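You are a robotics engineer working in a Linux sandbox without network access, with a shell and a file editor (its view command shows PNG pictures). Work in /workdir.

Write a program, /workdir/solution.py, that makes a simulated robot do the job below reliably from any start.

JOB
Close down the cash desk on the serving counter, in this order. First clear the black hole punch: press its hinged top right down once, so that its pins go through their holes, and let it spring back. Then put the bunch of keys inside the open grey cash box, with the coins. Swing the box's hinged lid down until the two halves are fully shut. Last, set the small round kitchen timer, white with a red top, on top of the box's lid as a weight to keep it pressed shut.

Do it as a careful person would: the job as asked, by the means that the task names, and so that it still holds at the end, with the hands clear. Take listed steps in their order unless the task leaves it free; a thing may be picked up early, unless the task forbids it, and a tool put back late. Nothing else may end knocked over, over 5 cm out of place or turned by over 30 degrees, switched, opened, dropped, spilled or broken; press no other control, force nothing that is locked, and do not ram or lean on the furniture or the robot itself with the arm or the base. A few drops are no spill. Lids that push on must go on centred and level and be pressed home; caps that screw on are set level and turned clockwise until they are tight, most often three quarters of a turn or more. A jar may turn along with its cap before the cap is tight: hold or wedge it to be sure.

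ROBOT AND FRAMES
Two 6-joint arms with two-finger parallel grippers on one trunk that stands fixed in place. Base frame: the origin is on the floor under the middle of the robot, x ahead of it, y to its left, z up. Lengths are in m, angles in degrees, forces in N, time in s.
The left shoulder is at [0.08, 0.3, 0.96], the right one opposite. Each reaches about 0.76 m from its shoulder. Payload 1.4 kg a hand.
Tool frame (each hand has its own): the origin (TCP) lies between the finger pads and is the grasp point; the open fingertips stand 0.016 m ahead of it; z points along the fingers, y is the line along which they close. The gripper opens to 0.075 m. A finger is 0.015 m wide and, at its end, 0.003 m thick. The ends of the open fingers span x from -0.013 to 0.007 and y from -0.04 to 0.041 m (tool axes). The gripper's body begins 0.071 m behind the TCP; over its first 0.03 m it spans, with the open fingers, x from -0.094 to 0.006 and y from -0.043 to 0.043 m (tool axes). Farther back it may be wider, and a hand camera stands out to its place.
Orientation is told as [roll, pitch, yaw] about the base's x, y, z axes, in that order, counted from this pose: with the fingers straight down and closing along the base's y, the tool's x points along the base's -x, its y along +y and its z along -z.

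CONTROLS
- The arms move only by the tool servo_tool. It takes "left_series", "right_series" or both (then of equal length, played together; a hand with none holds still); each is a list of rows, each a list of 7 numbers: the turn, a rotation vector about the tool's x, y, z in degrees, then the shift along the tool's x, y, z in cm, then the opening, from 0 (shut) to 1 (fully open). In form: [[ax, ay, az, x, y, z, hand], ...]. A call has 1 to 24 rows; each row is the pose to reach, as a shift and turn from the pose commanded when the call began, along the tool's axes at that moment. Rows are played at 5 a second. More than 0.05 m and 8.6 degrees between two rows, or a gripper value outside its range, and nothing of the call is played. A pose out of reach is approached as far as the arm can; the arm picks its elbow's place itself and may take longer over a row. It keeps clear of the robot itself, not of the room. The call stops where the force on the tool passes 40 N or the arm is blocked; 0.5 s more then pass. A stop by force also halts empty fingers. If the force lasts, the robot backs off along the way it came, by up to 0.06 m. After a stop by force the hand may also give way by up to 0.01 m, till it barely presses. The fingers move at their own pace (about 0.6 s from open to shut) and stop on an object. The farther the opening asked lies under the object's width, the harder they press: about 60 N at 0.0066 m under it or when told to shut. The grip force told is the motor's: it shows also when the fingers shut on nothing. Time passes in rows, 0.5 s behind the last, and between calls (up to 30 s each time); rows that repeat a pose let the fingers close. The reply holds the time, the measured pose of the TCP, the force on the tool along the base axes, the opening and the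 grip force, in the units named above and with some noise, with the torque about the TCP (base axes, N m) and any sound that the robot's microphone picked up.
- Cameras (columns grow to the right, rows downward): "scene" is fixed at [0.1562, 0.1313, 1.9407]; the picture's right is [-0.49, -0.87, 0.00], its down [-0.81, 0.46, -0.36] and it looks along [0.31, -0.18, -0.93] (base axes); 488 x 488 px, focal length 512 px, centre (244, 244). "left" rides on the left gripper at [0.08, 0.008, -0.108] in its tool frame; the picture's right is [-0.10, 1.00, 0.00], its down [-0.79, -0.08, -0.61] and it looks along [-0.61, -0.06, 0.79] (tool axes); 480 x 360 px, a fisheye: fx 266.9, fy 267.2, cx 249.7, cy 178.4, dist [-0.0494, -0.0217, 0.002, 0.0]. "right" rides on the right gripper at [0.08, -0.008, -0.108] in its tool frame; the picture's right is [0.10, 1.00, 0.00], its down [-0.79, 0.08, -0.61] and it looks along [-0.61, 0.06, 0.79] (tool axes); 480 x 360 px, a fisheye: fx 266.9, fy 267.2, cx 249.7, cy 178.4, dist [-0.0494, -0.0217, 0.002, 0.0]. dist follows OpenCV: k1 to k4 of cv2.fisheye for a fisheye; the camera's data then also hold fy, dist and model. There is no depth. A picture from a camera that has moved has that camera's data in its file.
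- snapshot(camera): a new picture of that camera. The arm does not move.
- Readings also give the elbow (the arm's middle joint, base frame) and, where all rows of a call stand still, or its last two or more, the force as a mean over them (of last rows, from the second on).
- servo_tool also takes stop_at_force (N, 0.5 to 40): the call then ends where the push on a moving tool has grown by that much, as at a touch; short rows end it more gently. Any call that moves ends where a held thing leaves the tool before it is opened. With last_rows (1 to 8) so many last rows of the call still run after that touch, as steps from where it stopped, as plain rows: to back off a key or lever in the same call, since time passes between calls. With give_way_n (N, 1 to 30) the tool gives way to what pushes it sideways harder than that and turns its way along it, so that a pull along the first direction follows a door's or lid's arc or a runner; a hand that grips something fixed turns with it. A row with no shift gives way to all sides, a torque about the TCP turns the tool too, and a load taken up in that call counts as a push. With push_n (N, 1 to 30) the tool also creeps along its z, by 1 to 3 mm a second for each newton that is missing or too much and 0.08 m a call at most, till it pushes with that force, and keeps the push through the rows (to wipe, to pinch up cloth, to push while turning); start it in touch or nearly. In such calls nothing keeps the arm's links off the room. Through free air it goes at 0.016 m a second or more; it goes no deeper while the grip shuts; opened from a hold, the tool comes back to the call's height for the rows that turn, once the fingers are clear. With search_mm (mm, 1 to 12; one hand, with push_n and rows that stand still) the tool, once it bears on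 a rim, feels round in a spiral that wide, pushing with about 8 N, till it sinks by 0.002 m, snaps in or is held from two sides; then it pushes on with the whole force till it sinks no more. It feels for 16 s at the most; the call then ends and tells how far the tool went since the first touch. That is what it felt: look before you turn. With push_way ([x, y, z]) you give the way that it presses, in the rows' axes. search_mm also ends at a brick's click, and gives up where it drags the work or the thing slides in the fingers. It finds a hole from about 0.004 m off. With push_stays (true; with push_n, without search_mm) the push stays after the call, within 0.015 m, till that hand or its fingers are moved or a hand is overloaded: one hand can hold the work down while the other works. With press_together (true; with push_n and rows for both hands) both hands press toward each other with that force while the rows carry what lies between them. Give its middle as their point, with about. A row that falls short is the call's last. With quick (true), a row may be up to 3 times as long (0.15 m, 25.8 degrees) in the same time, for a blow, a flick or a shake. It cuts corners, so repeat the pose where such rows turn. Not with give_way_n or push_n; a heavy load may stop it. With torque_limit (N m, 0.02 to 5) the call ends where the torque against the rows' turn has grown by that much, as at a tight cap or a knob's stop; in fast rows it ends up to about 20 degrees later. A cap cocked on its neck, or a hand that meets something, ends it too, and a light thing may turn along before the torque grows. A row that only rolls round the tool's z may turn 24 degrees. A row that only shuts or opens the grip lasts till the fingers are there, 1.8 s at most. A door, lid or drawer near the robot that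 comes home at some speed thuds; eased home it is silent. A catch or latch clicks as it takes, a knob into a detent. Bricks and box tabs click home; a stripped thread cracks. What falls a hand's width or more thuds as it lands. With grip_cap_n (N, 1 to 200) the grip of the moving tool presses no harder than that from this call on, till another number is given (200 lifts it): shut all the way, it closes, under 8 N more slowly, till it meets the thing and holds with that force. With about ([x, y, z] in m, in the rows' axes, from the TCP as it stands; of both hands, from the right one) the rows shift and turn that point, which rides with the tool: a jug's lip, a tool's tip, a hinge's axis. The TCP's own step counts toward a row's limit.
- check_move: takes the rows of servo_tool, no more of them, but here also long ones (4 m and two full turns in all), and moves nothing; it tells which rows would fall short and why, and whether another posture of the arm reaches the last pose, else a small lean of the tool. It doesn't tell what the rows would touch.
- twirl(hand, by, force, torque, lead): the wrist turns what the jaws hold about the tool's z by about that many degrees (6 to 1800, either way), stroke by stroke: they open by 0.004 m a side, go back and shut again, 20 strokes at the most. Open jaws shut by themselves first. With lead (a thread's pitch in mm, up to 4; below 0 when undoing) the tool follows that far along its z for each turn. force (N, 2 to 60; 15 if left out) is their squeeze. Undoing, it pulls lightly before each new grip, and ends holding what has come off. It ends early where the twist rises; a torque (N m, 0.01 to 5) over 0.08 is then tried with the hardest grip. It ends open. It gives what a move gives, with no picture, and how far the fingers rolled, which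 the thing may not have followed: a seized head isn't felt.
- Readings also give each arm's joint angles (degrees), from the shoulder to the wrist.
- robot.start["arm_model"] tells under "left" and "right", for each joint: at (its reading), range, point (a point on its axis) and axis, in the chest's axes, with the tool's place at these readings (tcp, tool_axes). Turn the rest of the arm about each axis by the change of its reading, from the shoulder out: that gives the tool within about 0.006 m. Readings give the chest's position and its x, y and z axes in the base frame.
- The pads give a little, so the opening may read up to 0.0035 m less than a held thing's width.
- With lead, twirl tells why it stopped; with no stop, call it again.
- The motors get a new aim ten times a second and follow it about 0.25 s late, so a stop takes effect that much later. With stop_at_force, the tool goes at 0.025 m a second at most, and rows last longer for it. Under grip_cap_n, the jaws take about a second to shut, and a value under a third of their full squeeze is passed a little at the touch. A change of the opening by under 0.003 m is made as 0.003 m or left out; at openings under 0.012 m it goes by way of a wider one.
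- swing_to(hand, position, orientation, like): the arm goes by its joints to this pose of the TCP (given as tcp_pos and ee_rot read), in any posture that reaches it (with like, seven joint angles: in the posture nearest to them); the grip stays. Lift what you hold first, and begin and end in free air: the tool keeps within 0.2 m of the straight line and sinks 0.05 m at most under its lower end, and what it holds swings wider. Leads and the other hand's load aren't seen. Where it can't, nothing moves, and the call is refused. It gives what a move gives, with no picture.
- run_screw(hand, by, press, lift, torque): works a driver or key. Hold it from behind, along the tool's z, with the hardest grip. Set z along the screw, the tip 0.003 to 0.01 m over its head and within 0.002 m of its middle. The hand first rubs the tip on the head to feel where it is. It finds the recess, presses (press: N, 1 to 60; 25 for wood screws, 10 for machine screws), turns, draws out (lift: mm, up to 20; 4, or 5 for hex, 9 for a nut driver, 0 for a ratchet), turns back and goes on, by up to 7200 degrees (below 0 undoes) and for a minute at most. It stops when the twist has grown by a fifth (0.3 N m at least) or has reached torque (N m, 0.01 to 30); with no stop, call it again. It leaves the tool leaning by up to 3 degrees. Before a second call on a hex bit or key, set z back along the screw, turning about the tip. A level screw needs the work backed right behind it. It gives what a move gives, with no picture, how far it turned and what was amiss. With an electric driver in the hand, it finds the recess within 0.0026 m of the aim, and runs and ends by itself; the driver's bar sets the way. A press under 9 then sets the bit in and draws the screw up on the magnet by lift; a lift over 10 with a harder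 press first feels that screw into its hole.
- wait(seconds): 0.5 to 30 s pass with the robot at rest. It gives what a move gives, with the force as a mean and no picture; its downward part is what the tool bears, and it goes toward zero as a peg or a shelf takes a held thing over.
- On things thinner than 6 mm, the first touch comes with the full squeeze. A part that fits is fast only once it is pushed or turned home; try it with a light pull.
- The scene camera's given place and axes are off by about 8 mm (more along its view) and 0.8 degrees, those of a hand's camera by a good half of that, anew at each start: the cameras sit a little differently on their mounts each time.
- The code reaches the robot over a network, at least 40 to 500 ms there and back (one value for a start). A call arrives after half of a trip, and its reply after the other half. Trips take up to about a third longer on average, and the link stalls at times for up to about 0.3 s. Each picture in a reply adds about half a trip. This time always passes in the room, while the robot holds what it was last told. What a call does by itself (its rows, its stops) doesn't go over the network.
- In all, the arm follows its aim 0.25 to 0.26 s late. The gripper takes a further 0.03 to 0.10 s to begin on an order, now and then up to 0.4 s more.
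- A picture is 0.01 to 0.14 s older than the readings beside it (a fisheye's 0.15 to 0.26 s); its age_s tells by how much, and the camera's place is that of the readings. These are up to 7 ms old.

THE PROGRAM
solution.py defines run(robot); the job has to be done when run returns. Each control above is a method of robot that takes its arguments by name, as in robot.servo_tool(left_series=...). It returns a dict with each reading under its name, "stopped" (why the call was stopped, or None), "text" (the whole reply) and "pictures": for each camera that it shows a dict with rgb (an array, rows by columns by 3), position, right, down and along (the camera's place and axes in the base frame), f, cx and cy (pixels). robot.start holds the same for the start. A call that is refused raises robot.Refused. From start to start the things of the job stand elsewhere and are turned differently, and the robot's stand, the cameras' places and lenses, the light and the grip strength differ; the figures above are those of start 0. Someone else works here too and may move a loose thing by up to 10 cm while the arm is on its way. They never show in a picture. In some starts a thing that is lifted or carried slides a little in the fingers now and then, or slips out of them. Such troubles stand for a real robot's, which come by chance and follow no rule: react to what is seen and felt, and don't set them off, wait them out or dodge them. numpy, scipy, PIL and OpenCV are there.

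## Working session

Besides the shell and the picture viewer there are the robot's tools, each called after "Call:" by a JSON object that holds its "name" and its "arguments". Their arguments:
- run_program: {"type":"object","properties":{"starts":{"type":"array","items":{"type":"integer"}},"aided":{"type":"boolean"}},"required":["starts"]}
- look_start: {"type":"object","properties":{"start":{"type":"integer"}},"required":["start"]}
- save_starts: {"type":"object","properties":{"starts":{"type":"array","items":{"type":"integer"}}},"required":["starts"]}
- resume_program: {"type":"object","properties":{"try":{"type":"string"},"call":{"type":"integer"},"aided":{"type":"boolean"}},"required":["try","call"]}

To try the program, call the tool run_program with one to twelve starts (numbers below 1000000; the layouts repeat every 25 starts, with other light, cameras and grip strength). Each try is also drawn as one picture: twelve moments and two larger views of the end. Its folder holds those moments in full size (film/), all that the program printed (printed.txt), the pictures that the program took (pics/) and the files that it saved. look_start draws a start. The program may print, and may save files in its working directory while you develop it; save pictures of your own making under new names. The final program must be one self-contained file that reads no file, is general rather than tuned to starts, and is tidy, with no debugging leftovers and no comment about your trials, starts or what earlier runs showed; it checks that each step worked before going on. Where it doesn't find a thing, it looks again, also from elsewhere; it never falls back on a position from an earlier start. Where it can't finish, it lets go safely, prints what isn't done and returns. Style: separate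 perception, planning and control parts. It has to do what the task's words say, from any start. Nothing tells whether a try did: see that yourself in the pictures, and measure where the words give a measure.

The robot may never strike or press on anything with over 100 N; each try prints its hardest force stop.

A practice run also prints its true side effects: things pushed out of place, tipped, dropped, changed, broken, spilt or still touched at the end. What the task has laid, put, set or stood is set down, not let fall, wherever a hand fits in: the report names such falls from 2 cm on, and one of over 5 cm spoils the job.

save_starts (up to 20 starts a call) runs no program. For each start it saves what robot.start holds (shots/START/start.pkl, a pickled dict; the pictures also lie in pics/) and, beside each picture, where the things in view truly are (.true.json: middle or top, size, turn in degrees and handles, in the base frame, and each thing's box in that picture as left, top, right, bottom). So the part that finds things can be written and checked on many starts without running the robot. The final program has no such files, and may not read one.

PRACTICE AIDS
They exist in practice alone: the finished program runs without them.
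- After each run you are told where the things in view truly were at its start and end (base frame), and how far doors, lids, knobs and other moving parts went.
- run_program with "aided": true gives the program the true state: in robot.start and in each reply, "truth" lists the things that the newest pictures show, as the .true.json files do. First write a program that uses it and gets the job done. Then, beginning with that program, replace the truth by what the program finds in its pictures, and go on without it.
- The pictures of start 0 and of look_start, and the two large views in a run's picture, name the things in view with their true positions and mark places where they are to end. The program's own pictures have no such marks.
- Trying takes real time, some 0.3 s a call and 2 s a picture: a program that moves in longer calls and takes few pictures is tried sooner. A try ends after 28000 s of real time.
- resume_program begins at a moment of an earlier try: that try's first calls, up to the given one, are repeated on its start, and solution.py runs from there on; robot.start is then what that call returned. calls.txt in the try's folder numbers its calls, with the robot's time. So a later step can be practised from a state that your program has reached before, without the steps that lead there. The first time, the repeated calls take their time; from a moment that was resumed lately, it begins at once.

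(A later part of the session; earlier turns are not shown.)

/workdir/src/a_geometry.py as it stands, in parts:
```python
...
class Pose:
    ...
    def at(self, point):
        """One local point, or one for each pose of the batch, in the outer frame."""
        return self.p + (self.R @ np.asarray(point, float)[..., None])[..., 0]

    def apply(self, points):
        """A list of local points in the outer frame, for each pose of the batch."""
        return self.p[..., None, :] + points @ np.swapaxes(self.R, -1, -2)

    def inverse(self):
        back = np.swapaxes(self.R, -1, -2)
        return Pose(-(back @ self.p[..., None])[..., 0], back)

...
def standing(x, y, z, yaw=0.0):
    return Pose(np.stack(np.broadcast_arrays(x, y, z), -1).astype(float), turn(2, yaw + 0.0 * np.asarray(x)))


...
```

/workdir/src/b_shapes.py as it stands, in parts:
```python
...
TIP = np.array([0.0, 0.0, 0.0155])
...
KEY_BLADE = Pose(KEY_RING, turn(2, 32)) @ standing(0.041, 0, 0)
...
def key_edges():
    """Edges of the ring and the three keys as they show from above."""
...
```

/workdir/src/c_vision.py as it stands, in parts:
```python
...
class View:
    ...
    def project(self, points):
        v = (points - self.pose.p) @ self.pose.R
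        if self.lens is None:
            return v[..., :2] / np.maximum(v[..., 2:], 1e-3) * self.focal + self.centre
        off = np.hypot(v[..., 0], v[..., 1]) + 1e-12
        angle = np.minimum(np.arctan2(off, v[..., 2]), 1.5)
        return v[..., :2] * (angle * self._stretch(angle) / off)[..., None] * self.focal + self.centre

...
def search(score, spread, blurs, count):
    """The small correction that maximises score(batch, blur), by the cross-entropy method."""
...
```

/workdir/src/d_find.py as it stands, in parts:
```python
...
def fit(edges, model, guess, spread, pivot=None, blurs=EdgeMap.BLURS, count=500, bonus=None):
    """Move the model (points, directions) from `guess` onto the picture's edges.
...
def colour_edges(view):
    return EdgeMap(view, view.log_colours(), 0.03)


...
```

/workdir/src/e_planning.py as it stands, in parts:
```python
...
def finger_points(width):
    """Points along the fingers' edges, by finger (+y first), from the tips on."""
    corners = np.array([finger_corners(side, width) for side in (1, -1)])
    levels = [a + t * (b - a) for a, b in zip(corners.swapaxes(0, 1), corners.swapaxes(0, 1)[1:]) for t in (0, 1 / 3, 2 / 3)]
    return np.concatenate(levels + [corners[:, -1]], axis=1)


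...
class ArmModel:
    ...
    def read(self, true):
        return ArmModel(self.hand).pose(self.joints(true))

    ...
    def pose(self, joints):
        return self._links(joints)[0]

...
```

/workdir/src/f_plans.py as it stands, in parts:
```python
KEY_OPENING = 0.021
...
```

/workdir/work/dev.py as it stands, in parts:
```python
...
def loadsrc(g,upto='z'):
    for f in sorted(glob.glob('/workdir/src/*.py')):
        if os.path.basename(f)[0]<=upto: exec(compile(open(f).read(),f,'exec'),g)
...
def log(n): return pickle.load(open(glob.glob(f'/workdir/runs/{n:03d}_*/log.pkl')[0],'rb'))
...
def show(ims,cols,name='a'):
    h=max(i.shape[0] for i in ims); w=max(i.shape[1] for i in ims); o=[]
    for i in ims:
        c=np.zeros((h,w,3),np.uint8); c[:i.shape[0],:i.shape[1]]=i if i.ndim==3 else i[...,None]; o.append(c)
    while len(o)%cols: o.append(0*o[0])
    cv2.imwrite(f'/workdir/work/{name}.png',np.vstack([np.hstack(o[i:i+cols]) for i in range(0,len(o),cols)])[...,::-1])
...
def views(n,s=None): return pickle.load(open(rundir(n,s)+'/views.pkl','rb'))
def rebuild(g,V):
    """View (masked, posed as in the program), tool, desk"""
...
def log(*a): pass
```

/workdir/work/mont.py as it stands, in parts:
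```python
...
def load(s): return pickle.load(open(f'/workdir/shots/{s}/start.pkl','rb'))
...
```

```bash
cd /workdir; sed -n '/STEP clear_punch/,/STEP stow/p' runs/022_start147/log.txt; echo; sed -n '/STEP stow/,$p' runs/022_start145/log.txt
```

```text
[23]   STEP clear_punch
[23]   plan punch left cost 1.4 [-3.8 34.2 67.8 58.6  0.6  1. ]
[28]   see punch [570.8 259.4 882.6] -1.1 match 0.60 share 1.00
[31]     sink below -15.0 lag 3.5 force 3.4 [-0.4 -0.5]
[32]     sink below -4.1 lag 1.6 force 3.3 [-1.1  0.4]
[33]     sink below -0.6 lag 7.0 force 7.3 [-3.   0.3]
[34]     sink below 0.4 lag 15.0 force 8.3 [-4.7  0.5]
[35]     sink below 1.7 lag 22.6 force 9.9 [-7.4  1.1]
[36]     sink below 3.2 lag 30.0 force 9.3 [-10.3   1. ]
[37]     sink below 4.7 lag 37.5 force 10.3 [-9.8  0.8]
[38]     sink below 6.3 lag 44.9 force 13.4 [-10.3   0.8]
[39]     sink below 7.9 lag 52.2 force 16.1 [-10.6   1.3]
[40]     sink below 13.7 lag 54.8 force 8.9 [-36.1   2.3]
[41]     sink below 16.1 lag 61.3 force 12.0 [-39.1   3. ]
[42] STOPPED stopped in row 5 (left hand): the arm was blocked (hand on something outside); the commanded pose is now the measured one
[43]   TROUBLE the punch's top has not gone right down
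[47]   see box [567.1 -94.9 879. ] -85.4 match 0.58 share 1.00
[47]   lid 105
[47]   see timer [482.3 140.4 880. ] -0.0 match 0.65 share 1.00
[47]   see keys [ 614.5 -318.3  880. ] 17.4 match 0.49 share 1.00
[47]   see punch [570.4 267.5 880. ] 0.1 match 0.48 share 1.00
[47]   plan punch left cost 1.4 [-3.9 34.6 67.2 58.8  0.6  1. ]
[50]   see punch [571.3 259.2 883.5] -1.1 match 0.59 share 1.00
[54]     sink below -13.5 lag 4.7 force 1.7 [0.6 0.3]
[55]     sink below -1.1 lag 1.3 force 3.8 [0.4 0.5]
[56]     sink below -0.6 lag 9.8 force 8.2 [0.6 0.5]
[57]     sink below 0.2 lag 18.0 force 6.9 [0.5 0.8]
[58]     sink below 2.3 lag 24.9 force 10.5 [0.5 0.2]
[59]     sink below 3.8 lag 32.4 force 11.9 [0.4 0.2]
[60]     sink below 6.3 lag 38.9 force 15.8 [0.5 0.1]
[61]     sink below 7.7 lag 46.5 force 16.0 [ 0.4 -0.2]
[62]     sink below 10.8 lag 52.4 force 19.5 [0.3 0.8]
[63]     sink below 13.0 lag 59.2 force 20.8 [ 0.  -0.3]
[64]     sink below 16.4 lag 64.9 force 22.6 [-0.3  0.2]
[65]     sink below 19.4 lag 70.9 force 25.9 [-0.8 -0.5]
[66]     sink below 25.7 lag 73.6 force 28.0 [-3.  0.]
[67]     sink below 28.8 lag 79.5 force 30.1 [-3.4  0. ]
[68]     sink below 29.3 lag 88.0 force 33.0 [-3.4  0.2]
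[70]   STEP stow_keys

[45]   STEP stow_keys
[45]   plan keys right cost 1.0 [-19.2  38.4  73.1  59.8  -0.5  81.1]
[50]   see keys [ 474.1 -465.4  878.7] -152.2 match 0.38 share 0.97
[52]   see keys [ 475.1 -463.6  876.6] -150.8 match 0.42 share 0.91
[58]     sink below -9.6 lag 3.4 force 7.5 [-0.5  0. ]
[59]     sink below -8.2 lag 7.0 force 1.4 [-1.3  0.7]
[60]     sink below -5.7 lag 9.4 force 5.2 [-2.   2.6]
[63]   grip 0.0075
[66] STOPPED stopped in row 2 (right hand): the held thing left the tool; the commanded pose is now the measured one
[66]   TROUBLE the right arm was stopped: stopped in row 2 (right hand): the held thing left the tool; the commanded pose is now the measured one
[71]   see box [ 464.9 -159.2  878.5] -136.7 match 0.57 share 1.00
[71]   lid 105
[71]   see timer [480.3  47.7 880. ] -0.0 match 0.68 share 1.00
[71]   see keys [ 485.1 -471.5  880. ] -149.6 match 0.38 share 1.00
[71]   see punch [465.4 169.8 880. ] -0.2 match 0.49 share 1.00
[71]   plan keys right cost 1.0 [-19.6  39.7  71.   60.6  -0.2  83. ]
[74]   see keys [ 479.1 -468.2  876.3] -146.9 match 0.41 share 1.00
[76]   see keys [ 428.1 -450.2  880.7] -155.6 match 0.35 share 0.75
[76]   TROUBLE the keys have moved
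[80]   see box [ 464.9 -159.4  879.1] -136.7 match 0.57 share 1.00
[80]   lid 105
[80]   see timer [480.3  47.7 880. ] -0.0 match 0.68 share 1.00
[80]   see keys [ 433.9 -453.   880. ] -152.4 match 0.41 share 1.00
[80]   see punch [465.7 169.3 880. ] 2.4 match 0.46 share 1.00
[80]   plan keys right cost 0.4 [-24.1  30.3  84.3  60.4  10.6  84.6]
[83]   see keys [ 428.7 -448.6  878.5] -153.8 match 0.39 share 1.00
[86]   see keys [ 429.8 -448.   878.6] -154.5 match 0.48 share 0.91
[90]     sink below -12.8 lag 5.8 force 1.6 [-0.6  0.3]
[91]     sink below -7.9 lag 5.9 force 1.7 [-0.2 -0. ]
[92]     sink below -6.0 lag 9.0 force 4.7 [-0.1 -0. ]
[93]     sink below -5.5 lag 13.5 force 9.3 [-0.2  0.1]
[96]   grip 0
[98]   TROUBLE the fingers have not got the right hold
[101]   see box [ 464.8 -159.2  878.1] -136.7 match 0.58 share 1.00
[101]   lid 105
[101]   see timer [480.3  47.6 880. ] 0.0 match 0.69 share 1.00
[101]   see keys [ 435.5 -453.8  880. ] -151.5 match 0.38 share 1.00
[101]   see punch [465.6 169.5 880. ] 2.4 match 0.46 share 1.00
[101]   plan keys right cost 0.4 [-24.1  30.8  83.5  60.8  10.7  85.4]
[104]   see keys [ 430.  -449.2  878.3] -151.8 match 0.42 share 1.00
[107]   see keys [ 431.1 -447.6  877.7] -152.9 match 0.49 share 0.91
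[112]     sink below -11.0 lag 3.1 force 3.2 [-0.3 -0.1]
[113]     sink below -9.3 lag 6.4 force 2.2 [-3.2  0.6]
[114]     sink below -7.3 lag 9.4 force 8.5 [-2.4  1.2]
[117]   grip 0
[119]   TROUBLE the fingers have not got the right hold
[122]   see box [ 464.9 -159.2  878.1] -136.7 match 0.57 share 1.00
[122]   lid 105
[122]   see timer [480.3  47.7 880. ] 0.0 match 0.68 share 1.00
[122]   see keys [ 437.9 -454.8  880. ] -147.7 match 0.41 share 1.00
[122]   see punch [465.7 169.4 880. ] 0.1 match 0.48 share 1.00
[122]   plan keys right cost 0.4 [-24.1  31.8  82.   62.1  11.1  89.4]
[125]   see keys [ 432.9 -451.   878.7] -148.3 match 0.40 share 1.00
[128]   see keys [ 433.7 -448.7  877.7] -149.1 match 0.49 share 0.92
[131]     sink below -12.1 lag 5.9 force 3.4 [-0.5 -1.3]
[132]     sink below -7.6 lag 6.4 force 1.8 [ 0.4 -1.1]
[133]     sink below -7.1 lag 10.9 force 6.4 [ 0.5 -0.6]
[134]     sink below -6.9 lag 15.7 force 9.6 [ 0.3 -0.6]
[137]   grip 0
[139]   TROUBLE the fingers have not got the right hold
[143]   see box [ 465.  -159.3  878.3] -136.7 match 0.57 share 1.00
[143]   lid 105
[143]   see timer [480.3  47.6 880. ] -0.0 match 0.68 share 1.00
[143]   see keys [ 446.7 -458.6  880. ] -146.2 match 0.45 share 1.00
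[143]   see punch [465.4 169.6 880. ] 0.0 match 0.49 share 1.00
[143]   plan keys right cost 0.4 [-24.1  34.2  78.2  63.7  11.2  90.8]
[146]   see keys [ 440.6 -455.1  879.9] -147.8 match 0.42 share 1.00
[148]   see keys [ 441.5 -453.3  878.8] -148.2 match 0.48 share 0.92
[151]     sink below -10.5 lag -3.6 force 7.6 [ 0.7 -0.7]
[152]     sink below -7.4 lag -1.7 force 4.1 [-0.1 -0.1]
[153]     sink below -6.3 lag 2.2 force 6.0 [-0.9  0.2]
[154]     sink below -5.9 lag 6.7 force 8.6 [-0.8  0.3]
[155]     sink below -5.9 lag 11.7 force 10.0 [-0.8  0.4]
[158]   grip 0
[160]   TROUBLE the fingers have not got the right hold
[164]   see box [ 464.8 -159.3  878.8] -136.7 match 0.57 share 1.00
[164]   lid 105
[164]   see timer [480.3  47.7 880. ] -0.0 match 0.67 share 1.00
[164]   see keys [ 448.8 -459.2  880. ] -144.1 match 0.42 share 1.00
[164]   see punch [465.4 169.5 880. ] 0.0 match 0.49 share 1.00
```

View /workdir/runs/022_start145/film.png

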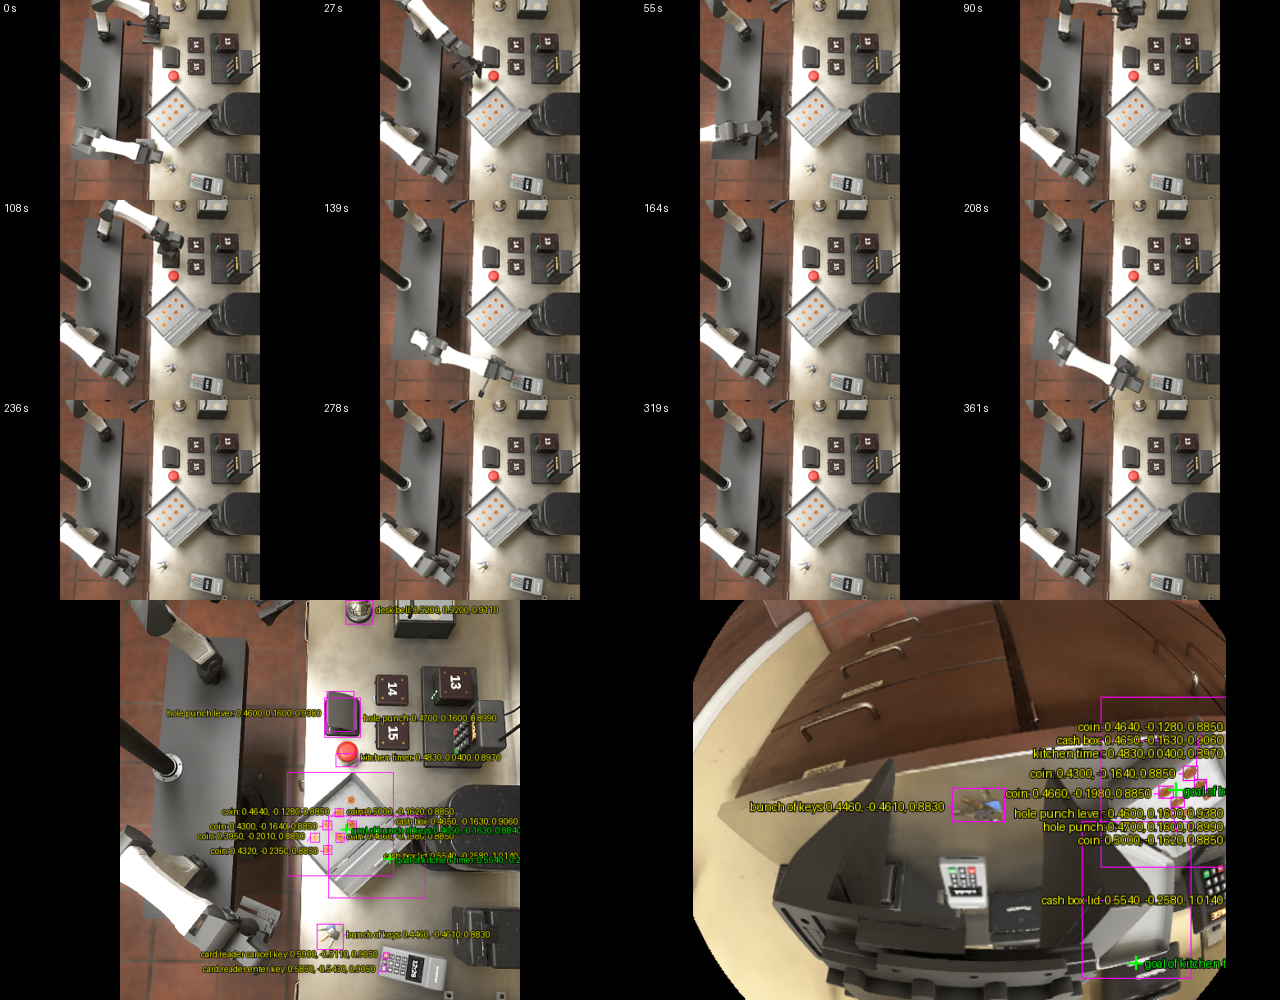

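```bash
cd /workdir/work; cat > t_k.py <<'E'
from dev import *; loadsrc(globals(),'f')
run,s=int(sys.argv[1]),int(sys.argv[2]); lo,hi=int(sys.argv[3]),int(sys.argv[4])
ims=[]
for V in views(run,s):
    if lo<=V['n']<=hi and V['cam']!='scene':
        v,t,d=rebuild(globals(),V)
        im=cv2.resize(v.rgb,None,fx=3,fy=3,interpolation=cv2.INTER_CUBIC)
        u=((v.project(t.at(TIP))+.5)*3).astype(int)
        im=im[max(u[1]-220,0):u[1]+200,u[0]-210:u[0]+210].copy()
        cv2.putText(im,str(V['n']),(5,20),0,.7,(255,255,0),2); ims.append(im)
show(ims,4)
E
python3 t_k.py 22 145 50 140
```

```text
(no output)
```

View /workdir/work/a.png

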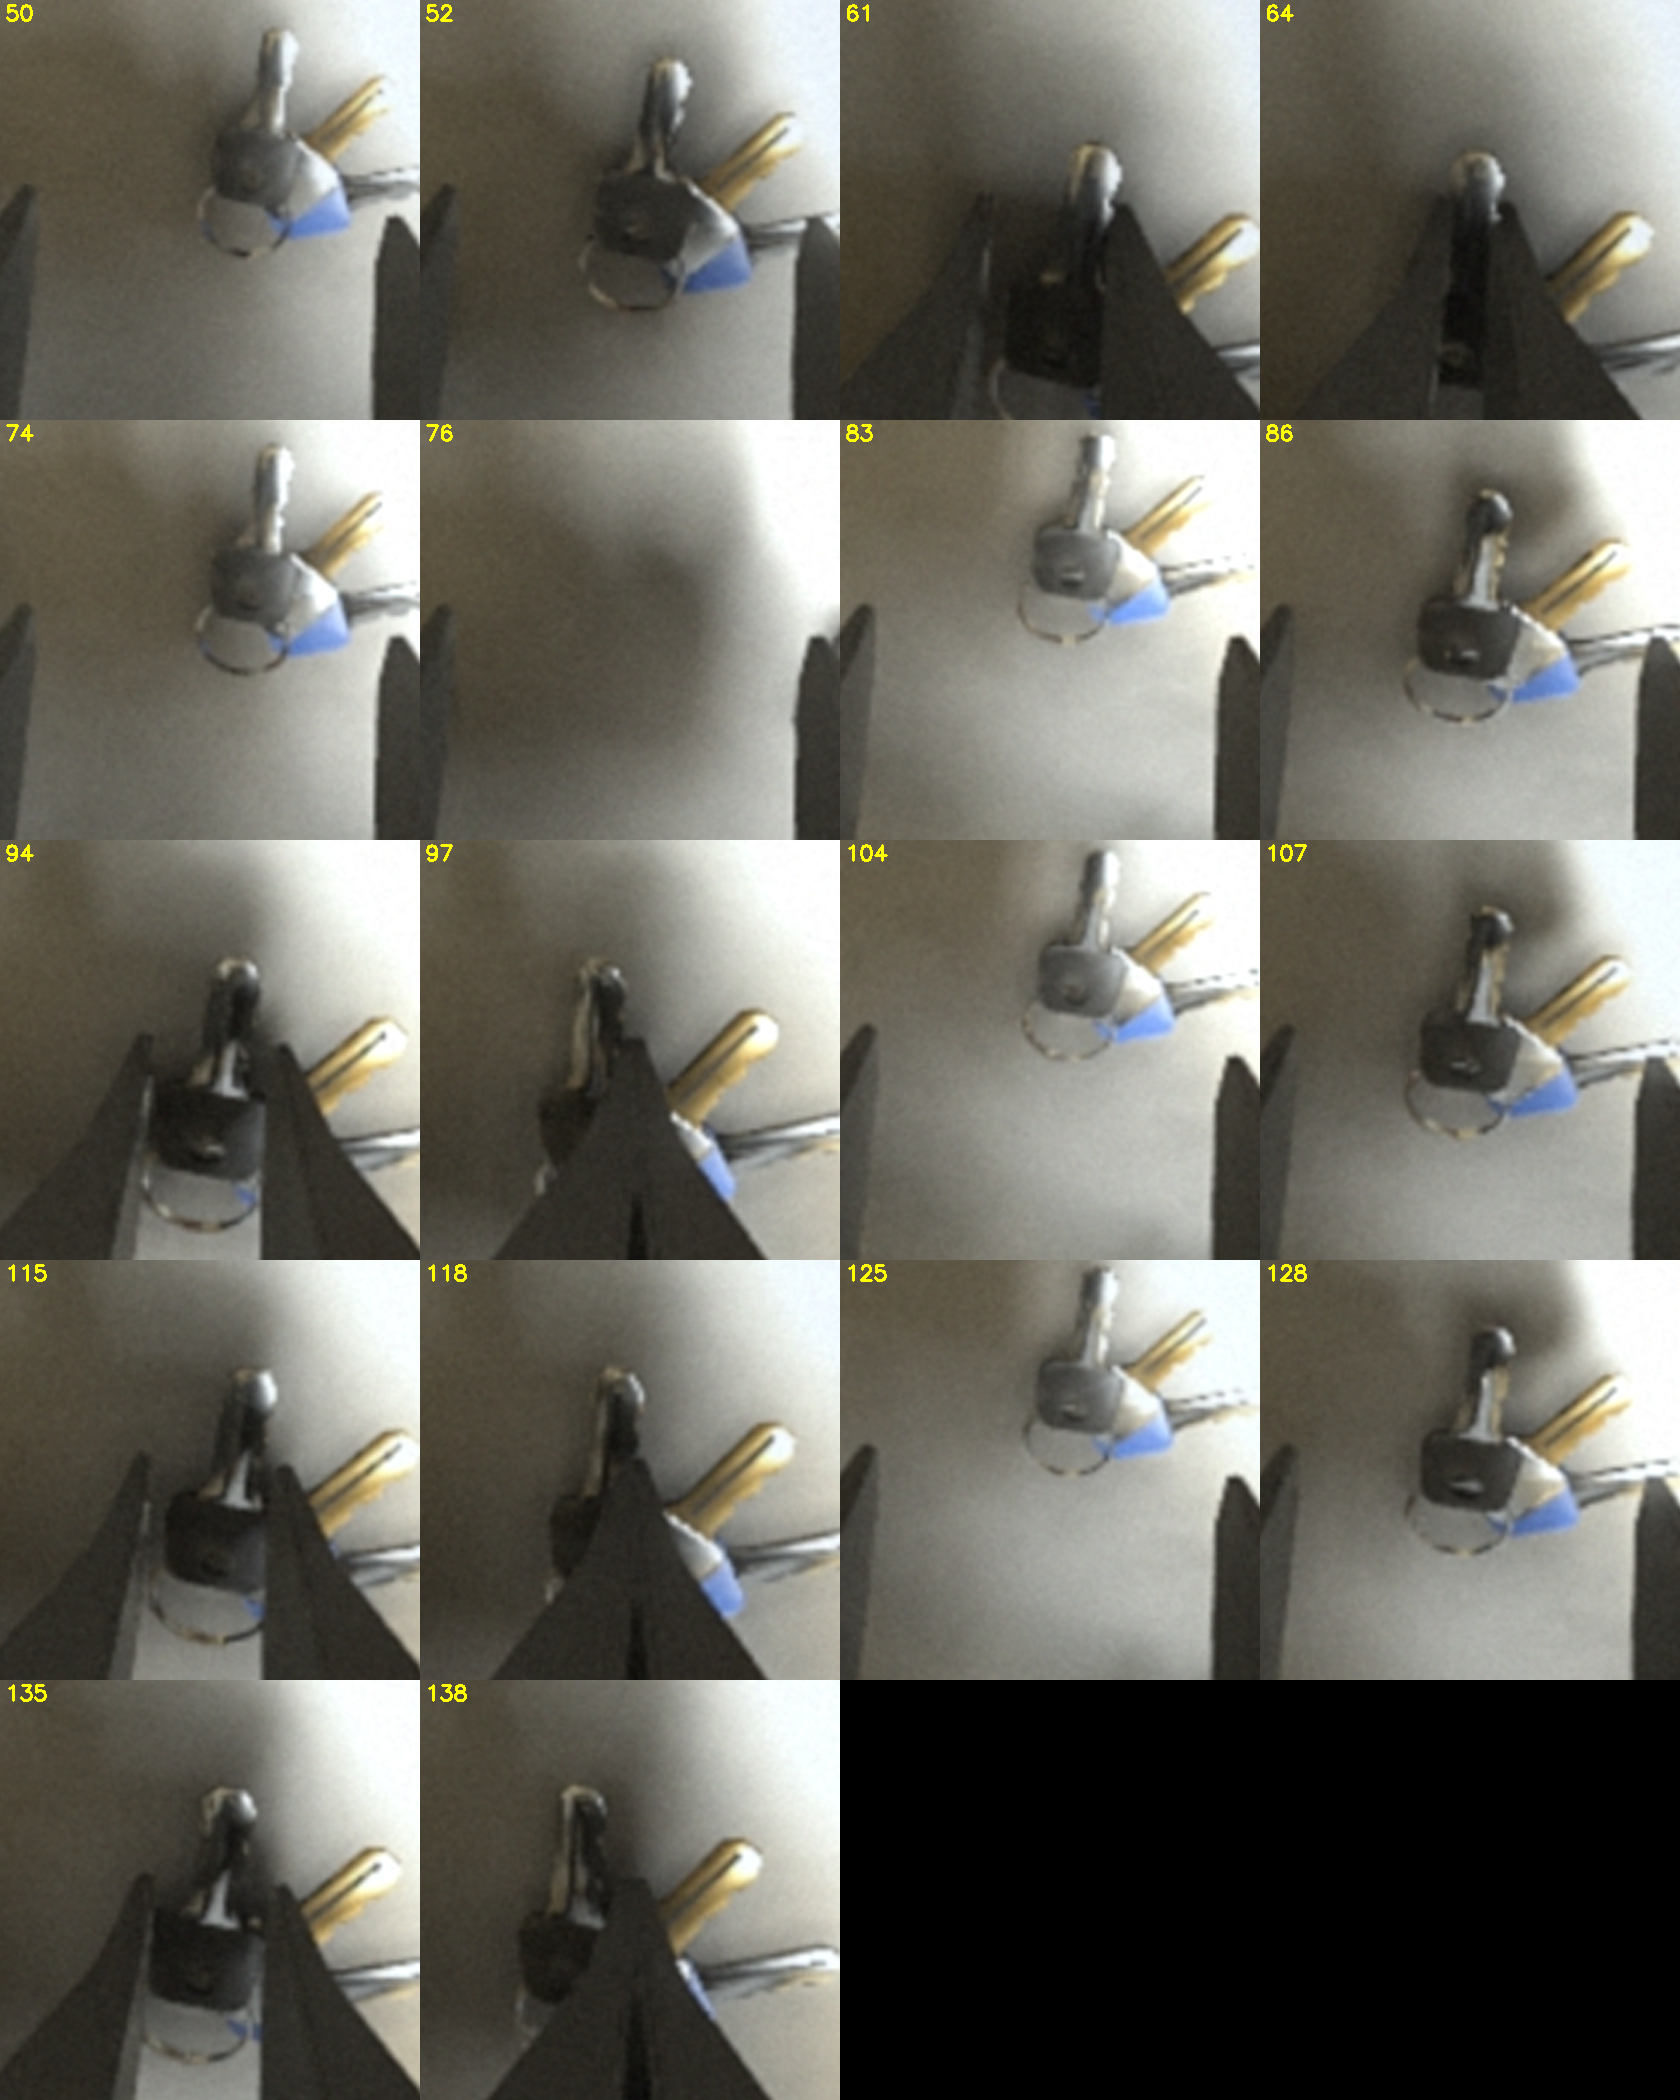

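```bash
cd /workdir/work; cat > t_k2.py <<'E'
from dev import *; loadsrc(globals(),'f')
import re
np.set_printoptions(precision=1,suppress=True,linewidth=200)
def track(v,guess,sp=0.004):
    e=colour_edges(v); m=key_edges()
    return max((fit(e,m,guess,[0.01,0.01,3.0,sp,sp,0.003],blurs=b,count=400) for b in ((8.,4.,2.,1.),(4.,2.,1.),(4.,2.,1.))),key=lambda s:s.match*s.share)
for D in sorted(sum([glob.glob(f'/workdir/runs/{int(r):03d}_*') for r in sys.argv[1:]],[])):
    L=open(D+'/log.txt').read().splitlines(); VS={V['n']:V for V in pickle.load(open(D+'/views.pkl','rb'))}
    for i,l in enumerate(L):
        m=re.match(r'\[(\d+)\]   grip (\S+)',l)
        if not m or float(m[2])>0.04: continue
        n=int(m[1]); ks=[x for x in L[:i] if 'see keys' in x]
        below=re.search(r'below (\S+)',L[i-1])[1]
        def P(x):
            a=re.search(r'\[(\d+)\].*keys \[(.*)\] (\S+) match',x); return int(a[1]),standing(*(np.array(a[2].split(),float)/1000),float(a[3]))
        n1,K=P(ks[-1]); n0,K0=P(ks[-2])
        V=VS[max(k for k in VS if k<n)]; v,t,d=rebuild(globals(),V)
        s=track(v,K); B=(s.pose@KEY_BLADE).inverse(); B0=(K@KEY_BLADE).inverse()
        tips=t.apply(finger_points(KEY_OPENING)[:,:4].reshape(-1,3))
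        a=B.apply(tips); b=B0.apply(tips)
        print(D[-12:],n,'w',m[2],'below',below,'dz looks',1000*np.r_[K0.p[2]-.88,K.p[2]-.88],'belief',1000*b.mean(0),'seen',1000*a.mean(0),f'm {s.match:.2f} sh {s.share:.2f} tilt {np.degrees(np.arccos(-t.R[2,2])):.0f} flip {int((K@KEY_BLADE).R[:,0]@t.R[:,0]<0)}',flush=True)
E
export OMP_NUM_THREADS=1; (python3 t_k2.py 16 17 > o1.txt &); python3 t_k2.py 18 22 > o2.txt; sleep 10; cat o1.txt o2.txt
```

```text
/016_start14 58 w 0.0074 below -4.9 dz looks [1.5 3.4] belief [ 2.5  8.6 42. ] seen [ 2.5  8.4 41.9] m 0.36 sh 1.00 tilt 18 flip 0
/016_start14 93 w 0.0074 below -3.5 dz looks [2.8 5.1] belief [ 1.   5.5 40.8] seen [ 1.1  5.5 40.7] m 0.35 sh 1.00 tilt 18 flip 0
/016_start15 65 w 0.0075 below 1.1 dz looks [3.9 6. ] belief [-5.2  2.5 42.7] seen [-5.3  2.6 42.8] m 0.32 sh 1.00 tilt 21 flip 1
s/016_start2 61 w 0 below -2.0 dz looks [3.3 5.5] belief [ 6.4 -6.4 37.4] seen [ 5.3 -6.  36.7] m 0.37 sh 0.97 tilt 22 flip 0
s/016_start2 80 w 0 below -2.2 dz looks [2.6 4.6] belief [ 6.6 -4.9 39.8] seen [ 6.3 -4.8 39.5] m 0.35 sh 0.97 tilt 22 flip 0
s/016_start2 98 w 0.0076 below -1.3 dz looks [2.7 4.6] belief [ 4.3 -4.  43.9] seen [ 3.4 -3.8 43. ] m 0.33 sh 1.00 tilt 22 flip 0
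/016_start22 73 w 0.0076 below 1.5 dz looks [-1.7 -1. ] belief [-11.   -2.5  35.9] seen [-11.1  -2.5  35.8] m 0.37 sh 1.00 tilt 29 flip 1
s/016_start4 68 w 0.0074 below -1.0 dz looks [-1.5 -0.1] belief [-6.  -3.6 40.7] seen [-5.9 -3.5 40.6] m 0.36 sh 1.00 tilt 22 flip 1
s/016_start4 103 w 0.0077 below -1.0 dz looks [-0.1 -0.3] belief [-11.   -4.4  36. ] seen [-11.2  -4.4  36.1] m 0.37 sh 1.00 tilt 30 flip 1
s/016_start6 65 w 0.0072 below 0.5 dz looks [-3.5 -3.9] belief [-11.7  -1.4  36.7] seen [-11.7  -1.3  36.7] m 0.38 sh 1.00 tilt 30 flip 1
s/016_start8 63 w 0.0075 below -2.1 dz looks [-0.8 -0.2] belief [ 7.9  0.9 39. ] seen [ 7.6  0.9 38.8] m 0.29 sh 0.97 tilt 20 flip 0
s/016_start9 62 w 0.0074 below -1.7 dz looks [-1.2 -2.1] belief [ 8.9  0.4 42.4] seen [ 8.4  0.4 42. ] m 0.31 sh 1.00 tilt 20 flip 0
s/017_start1 66 w 0.0074 below 1.8 dz looks [-2.5 -3.5] belief [2.9 2.  0.5] seen [2.3 3.2 2.2] m 0.37 sh 1.00 tilt 12 flip 1
/017_start10 58 w 0.0075 below 0.6 dz looks [0.3 0.4] belief [4.6 1.  1.9] seen [4.2 2.9 1.8] m 0.33 sh 1.00 tilt 21 flip 1
/017_start14 73 w 0.0076 below -7.6 dz looks [1.8 1.2] belief [ 2.  -0.5  8.8] seen [2.4 0.8 5.8] m 0.35 sh 0.54 tilt 6 flip 0
/017_start15 69 w 0.0073 below -0.5 dz looks [4.3 4.5] belief [2.5 2.2 4.2] seen [1.7 3.  5. ] m 0.35 sh 0.99 tilt 22 flip 1
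/017_start19 62 w 0.0074 below -7.1 dz looks [-1.9 -1.9] belief [-3.7  2.6  9.2] seen [-4.7  2.   7.3] m 0.24 sh 0.60 tilt 20 flip 0
s/017_start2 73 w 0.0076 below -2.0 dz looks [-0.3  6.4] belief [2.8 2.1 6.8] seen [2.2 2.1 6.8] m 0.33 sh 1.00 tilt 19 flip 1
/017_start22 65 w 0.0076 below 1.3 dz looks [-0.7 -0.4] belief [4.8 1.3 2.9] seen [6.4 1.2 3.6] m 0.30 sh 0.98 tilt 30 flip 1
s/017_start4 58 w 0.0075 below -1.2 dz looks [-1.  -1.3] belief [5.4 2.1 4.1] seen [6.  3.3 3.4] m 0.35 sh 0.97 tilt 30 flip 1
s/017_start4 82 w 0.0076 below -0.9 dz looks [-2.3 -1. ] belief [4.5 1.5 3.6] seen [5.1 3.2 3. ] m 0.33 sh 0.98 tilt 30 flip 1
018_start111 62 w 0.0074 below -2.3 dz looks [-1.5 -1.4] belief [-1.8  1.1  4.3] seen [-2.6 -0.4  2.5] m 0.31 sh 0.56 tilt 21 flip 0
018_start112 62 w 0.0076 below -0.3 dz looks [3.4 2.8] belief [5.2 1.5 2.6] seen [4. 3. 2.] m 0.39 sh 0.99 tilt 21 flip 1
018_start113 61 w 0.0073 below 0.9 dz looks [1.1 0.5] belief [4.7 1.2 1.7] seen [3.8 1.7 2.5] m 0.38 sh 1.00 tilt 21 flip 1
018_start117 69 w 0.0075 below -0.1 dz looks [-0.5 -0.9] belief [4.5 1.4 2.4] seen [7.6 2.1 1.6] m 0.31 sh 1.00 tilt 20 flip 1
018_start118 59 w 0.0077 below 0.4 dz looks [-3.1 -3.7] belief [2.8 1.1 1.6] seen [2.6 2.2 2.5] m 0.27 sh 0.99 tilt 20 flip 1
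018_start120 57 w 0.0074 below -1.4 dz looks [ 0.3 -0.8] belief [-0.7  1.9  3.6] seen [-0.2  0.9  3.6] m 0.27 sh 0.56 tilt 12 flip 0
018_start121 66 w 0.0074 below -0.2 dz looks [-2.4 -3. ] belief [5.5 1.2 3. ] seen [5.1 3.2 3.3] m 0.33 sh 0.97 tilt 30 flip 1
018_start123 63 w 0.0074 below 0.4 dz looks [-0.1  1.2] belief [4.2 0.9 1.7] seen [3.6 2.3 2. ] m 0.35 sh 0.99 tilt 20 flip 1
018_start124 68 w 0.0074 below 3.2 dz looks [-3.1 -3.4] belief [5.7 1.6 0.3] seen [7.  3.  2.4] m 0.35 sh 0.97 tilt 31 flip 1
022_start125 62 w 0.0076 below -4.5 dz looks [-3.7 -2.9] belief [-1.6 -0.4  5.9] seen [-3.8 -1.6  3.7] m 0.29 sh 0.55 tilt 10 flip 0
022_start129 61 w 0.0074 below -0.6 dz looks [-0.3 -0.7] belief [5.3 2.3 3.7] seen [5.5 3.7 3. ] m 0.32 sh 0.97 tilt 30 flip 1
022_start138 56 w 0 below -3.2 dz looks [1.7 0.3] belief [4.4 1.2 6. ] seen [-3.5  2.5  5.6] m 0.05 sh 0.97 tilt 20 flip 1
022_start138 77 w 0.0075 below 1.2 dz looks [1.  1.1] belief [4.2 1.4 1.6] seen [4.1 2.1 2.4] m 0.37 sh 1.00 tilt 21 flip 1
022_start141 59 w 0.0078 below -3.8 dz looks [-3.4 -4.2] belief [-2.6  1.3  6.6] seen [-3.7  0.9  4.4] m 0.24 sh 0.59 tilt 20 flip 0
022_start143 66 w 0.0075 below 0.4 dz looks [-4.2 -4.5] belief [4.6 0.2 1.4] seen [5.5 0.  1.8] m 0.29 sh 1.00 tilt 20 flip 1
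022_start145 63 w 0.0075 below -5.7 dz looks [-1.3 -3.4] belief [2.6 4.1 7.4] seen [4.3 5.1 6.2] m 0.26 sh 0.52 tilt 10 flip 0
022_start145 96 w 0 below -5.5 dz looks [-1.5 -1.4] belief [-0.4  1.7  7.9] seen [-5.7  2.2  3.7] m 0.28 sh 0.59 tilt 11 flip 0
022_start145 117 w 0 below -7.3 dz looks [-1.7 -2.3] belief [-0.8  4.1  9.5] seen [-4.3  3.9  7.1] m 0.30 sh 0.66 tilt 12 flip 0
022_start145 137 w 0 below -6.9 dz looks [-1.3 -2.3] belief [-1.1  0.7  8.8] seen [-6.2  0.5  5.3] m 0.27 sh 0.57 tilt 11 flip 0
022_start145 158 w 0 below -5.9 dz looks [-0.1 -1.2] belief [-0.8  2.6  8. ] seen [-1.1  2.   7.5] m 0.24 sh 0.61 tilt 12 flip 0
022_start147 87 w 0.0074 below 0.6 dz looks [-2.  -1.9] belief [5.2 1.2 3.9] seen [7.6 2.  4.5] m 0.27 sh 0.94 tilt 40 flip 1
```

```bash
cd /workdir/work; cat t_moves.py; python3 t_moves.py 22 147 24 69; grep -h "sink\|plan punch\|STEP stow" ../runs/022_start125/log.txt | sed -n '1,/STEP stow/p'
```

```text
from dev import *
loadsrc(globals())
np.set_printoptions(precision=1, suppress=True, linewidth=200)
n,s,a,b=map(int,sys.argv[1:5])
for m in pickle.load(open(rundir(n,s)+'/moves.pkl','rb')):
    if a<=m['n']<=b:
        aim=Pose(*m['aims'][-1]); r=Pose(*m['read'])
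        print(m['n'],m['hand'][0],len(m['aims']),'aim',1000*aim.p,'lag',1000*(r.p-aim.p),'rot',to_rotvec(r.R@aim.R.T),f"F {m['force']:.0f} w {1000*m['width']:.1f}",'J',np.array(m['joints']).round().astype(int),'aimJ',ArmModel(m['hand']).joints(aim).round().astype(int))
25 r 34 aim [ 233.4 -424.2 1027.8] lag [3.8 0.2 0.5] rot [ 0.  -0.6  0.7] F 3 w 74.9 J [-35 -18   0 108  72  86 -15] aimJ [-35 -19 109  73   3  15]
27 l 34 aim [ 514.5  271.3 1015.7] lag [-4.2  0.4  1.5] rot [-0.4  0.2  0. ] F 7 w 0.0 J [ 4 36  0 48 77 90  1] aimJ [-4 37 47 77  1  1]
29 l 4 aim [525.9 266.1 994.1] lag [-1.2  1.1  2. ] rot [-0.1 -0.4  0.1] F 6 w 0.0 J [ 4 37  0 51 71 90  1] aimJ [-4 37 51 71  0  1]
30 l 3 aim [529.8 262.5 980.7] lag [-2.3  2.4  4.8] rot [ 0.1 -0.2  0.3] F 3 w 0.0 J [ 4 38  0 53 69 90  1] aimJ [-5 38 53 69  0  1]
31 l 1 aim [530.6 261.3 977.6] lag [-1.3  2.3  3.5] rot [ 0.3 -0.3  0.2] F 3 w 0.0 J [ 4 38  0 54 68 90  1] aimJ [-5 38 54 68  0  1]
32 l 3 aim [530.5 261.1 968.6] lag [-0.7  1.6  1.6] rot [ 0.3 -0.   0. ] F 3 w 0.0 J [ 5 38  0 56 66 90  1] aimJ [-5 38 57 65  0  1]
33 l 3 aim [530.  261.3 959.6] lag [1.6 1.5 7. ] rot [ 0.2 -0.9  0.1] F 7 w 0.0 J [ 4 37  0 59 64 90  1] aimJ [-5 37 60 63  0  1]
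34 l 3 aim [528.8 261.4 950.6] lag [ 4.4  1.2 15. ] rot [ 0.1 -2.4  0.1] F 8 w 0.0 J [ 5 36  0 61 61 90  1] aimJ [-5 36 63 61  0  1]
35 l 3 aim [527.  261.6 941.6] lag [ 8.4  0.4 22.6] rot [ 0.  -3.8  0.1] F 10 w 0.0 J [ 5 34  0 64 58 90  1] aimJ [-5 36 66 58  0  1]
36 l 3 aim [524.  262.1 932.6] lag [13.7  0.  30. ] rot [-0.2 -5.4  0.1] F 9 w 0.0 J [ 5 33  0 67 55 90  1] aimJ [-5 35 70 56  0  1]
37 l 3 aim [519.9 262.5 923.6] lag [16.7 -0.2 37.5] rot [-0.2 -6.8  0.1] F 10 w 0.0 J [ 5 31  0 70 52 90  1] aimJ [-5 34 73 53  0  1]
38 l 3 aim [516.  262.8 914.6] lag [20.5 -0.5 44.9] rot [-0.3 -8.2  0.2] F 13 w 0.0 J [ 5 30  0 73 49 90  1] aimJ [-5 33 76 50  0  1]
39 l 3 aim [511.9 263.2 905.6] lag [24.2 -1.4 52.2] rot [-0.5 -9.5  0.1] F 16 w 0.0 J [ 5 28  0 76 46 90  1] aimJ [-5 32 80 48  0  1]
40 l 3 aim [507.6 263.7 896.6] lag [51.7 -2.8 54.8] rot [ -0.9 -15.3   0.2] F 9 w 0.0 J [ 4 28  0 80 36 90  1] aimJ [-5 32 83 46  0  1]
41 l 5 aim [493.2 264.6 887.6] lag [68.2 -4.4 61.3] rot [ -1.2 -18.7   0.2] F 12 w 0.0 J [ 5 26  0 85 30 90  1] aimJ [-5 29 89 42  0  1]
42 l 5 aim [477.6 265.8 878.6] lag [88.5 -5.5 78.3] rot [ -1.7 -24.3   0.3] F 1 w 0.0 J [ 4 23  0 91 22 90  1] aimJ [-5 26 95 38  0  1]
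43 l 12 aim [ 514.5  264.6 1013.5] lag [ -7.1   0.3 -10.3] rot [ 0.4  3.6 -0.1] F 3 w 0.0 J [ 4 38  0 48 78 90  1] aimJ [-4 35 50 74  0  1]
45 l 35 aim [ 230.5  420.7 1025.2] lag [-5.3  1.5 11.6] rot [ 0.4  3.2 -0.1] F 2 w 74.9 J [-34 -13   0 102  80  89 -14] aimJ [ 35 -16 107  76  -3 -14]
49 l 34 aim [ 515.8  270.5 1015.7] lag [-2.5  2.6  1.6] rot [-0.4  0.2 -0.1] F 7 w 0.0 J [ 3 37  0 46 78 90  0] aimJ [-4 37 46 77  1  1]
51 l 4 aim [525.8 264.1 993.7] lag [-0.9  2.8  3.9] rot [-0.2 -0.4  0.3] F 7 w 0.0 J [ 4 37  0 51 71 90  1] aimJ [-5 37 52 71  1  1]
52 l 3 aim [529.6 260.4 979.7] lag [-0.1  1.2  6. ] rot [-0.  -0.7  0.1] F 1 w 0.0 J [ 5 38  0 53 68 90  1] aimJ [-5 38 54 68  0  1]
53 l 1 aim [529.1 261.3 977. ] lag [0.1 0.5 6.7] rot [-0.1 -0.7  0.1] F 1 w 0.0 J [ 5 38  0 53 68 90  1] aimJ [-5 38 55 68  0  1]
54 l 1 aim [528.9 262.  975.7] lag [-0.5  0.5  4.7] rot [-0.  -0.5  0.2] F 2 w 0.0 J [ 4 38  0 54 68 90  1] aimJ [-5 38 55 68  0  0]
55 l 3 aim [529.1 262.1 966.7] lag [-0.7  0.2  1.3] rot [ 0.  -0.1  0.2] F 4 w 0.0 J [ 5 38  0 57 65 90  1] aimJ [-5 37 58 65  0  0]
56 l 3 aim [529.3 262.3 957.7] lag [-1.1 -0.   9.8] rot [-0.1 -0.9  0.2] F 8 w 0.0 J [ 5 36  0 59 64 90  1] aimJ [-5 37 60 63  0  0]
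57 l 3 aim [529.5 262.5 948.7] lag [-1.2 -0.5 18. ] rot [-0.1 -1.7  0.2] F 7 w 0.0 J [ 5 35  0 61 62 90  1] aimJ [-5 37 63 61  0  0]
58 l 3 aim [529.7 262.8 939.7] lag [-2.3 -0.2 24.9] rot [-0.2 -1.9  0.2] F 10 w 0.0 J [ 5 35  0 63 61 90  1] aimJ [-4 37 65 59  0  0]
59 l 3 aim [529.9 262.9 930.7] lag [-3.  -0.3 32.4] rot [-0.3 -2.5  0.2] F 12 w 0.0 J [ 4 34  0 65 59 90  1] aimJ [-4 37 67 57  0  0]
60 l 3 aim [530.1 263.  921.7] lag [-4.3 -0.3 38.9] rot [-0.3 -2.6  0.2] F 16 w 0.0 J [ 4 33  0 66 58 90  1] aimJ [-4 37 69 55  0  0]
61 l 3 aim [530.2 263.  912.7] lag [-4.9 -0.  46.5] rot [-0.3 -3.1  0.3] F 16 w 0.0 J [ 4 33  0 68 57 90  1] aimJ [-4 37 71 53  0  0]
62 l 3 aim [530.4 263.  903.7] lag [-6.3 -1.  52.4] rot [-0.4 -3.3  0.1] F 20 w 0.0 J [ 5 32  0 69 56 90  1] aimJ [-4 37 72 51  0  0]
63 l 3 aim [530.5 263.3 894.7] lag [-7.  -0.2 59.2] rot [-0.4 -3.5  0.2] F 21 w 0.0 J [ 4 32  0 70 55 90  1] aimJ [-4 38 74 49  0  0]
64 l 3 aim [530.5 263.2 885.7] lag [-8.  -0.6 64.9] rot [-0.4 -3.7  0.2] F 23 w 0.0 J [ 4 31  0 72 54 90  1] aimJ [-4 38 75 47  0  0]
65 l 3 aim [530.4 263.2 876.7] lag [-8.7  0.1 70.9] rot [-0.5 -3.7  0.2] F 26 w 0.0 J [ 4 31  0 73 53 90  1] aimJ [-4 38 77 45  0  0]
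66 l 3 aim [530.1 263.1 867.7] lag [-8.8 -0.3 73.6] rot [-0.5 -3.7  0.2] F 28 w 0.0 J [ 4 31  0 74 51 90  1] aimJ [-4 39 78 43  0  0]
67 l 3 aim [528.9 263.1 858.7] lag [-8.4 -0.3 79.5] rot [-0.6 -3.8  0.2] F 30 w 0.0 J [ 4 31  0 76 50 90  1] aimJ [-4 39 80 41  0  0]
68 l 3 aim [527.5 263.1 849.7] lag [-7.2 -0.5 88. ] rot [-0.7 -4.6  0.2] F 33 w 0.0 J [ 4 30  0 77 49 90  1] aimJ [-4 39 82 40  0  0]
69 l 23 aim [ 514.6  264.3 1014.3] lag [ 1.2 -1.6 -8.7] rot [-0.1  1.1  0. ] F 1 w 0.0 J [ 5 37  0 49 74 90  1] aimJ [-4 35 50 74  0  0]
[23]   plan punch left cost 1.0 [-4.7 27.4 76.8 59.  -1.1 -0.5]
[31]     sink below -14.4 lag -3.9 force 5.8 [ 0.2 -0.6]
[32]     sink below -6.6 lag -2.7 force 4.3 [ 0.4 -0.7]
[33]     sink below -1.1 lag 0.8 force 7.2 [ 0.4 -0.4]
[34]     sink below 0.8 lag 8.1 force 6.7 [ 0.8 -0.2]
[35]     sink below 5.4 lag 12.5 force 8.3 [ 1.2 -0.4]
[36]     sink below 9.1 lag 17.9 force 9.5 [ 0.7 -0.7]
[37]     sink below 14.1 lag 21.9 force 11.9 [ 0.4 -0.7]
[38]     sink below 19.7 lag 25.3 force 13.7 [-0.2 -0.5]
[39]     sink below 22.8 lag 31.3 force 15.0 [-0.7 -0.2]
[42]   STEP stow_keys
```

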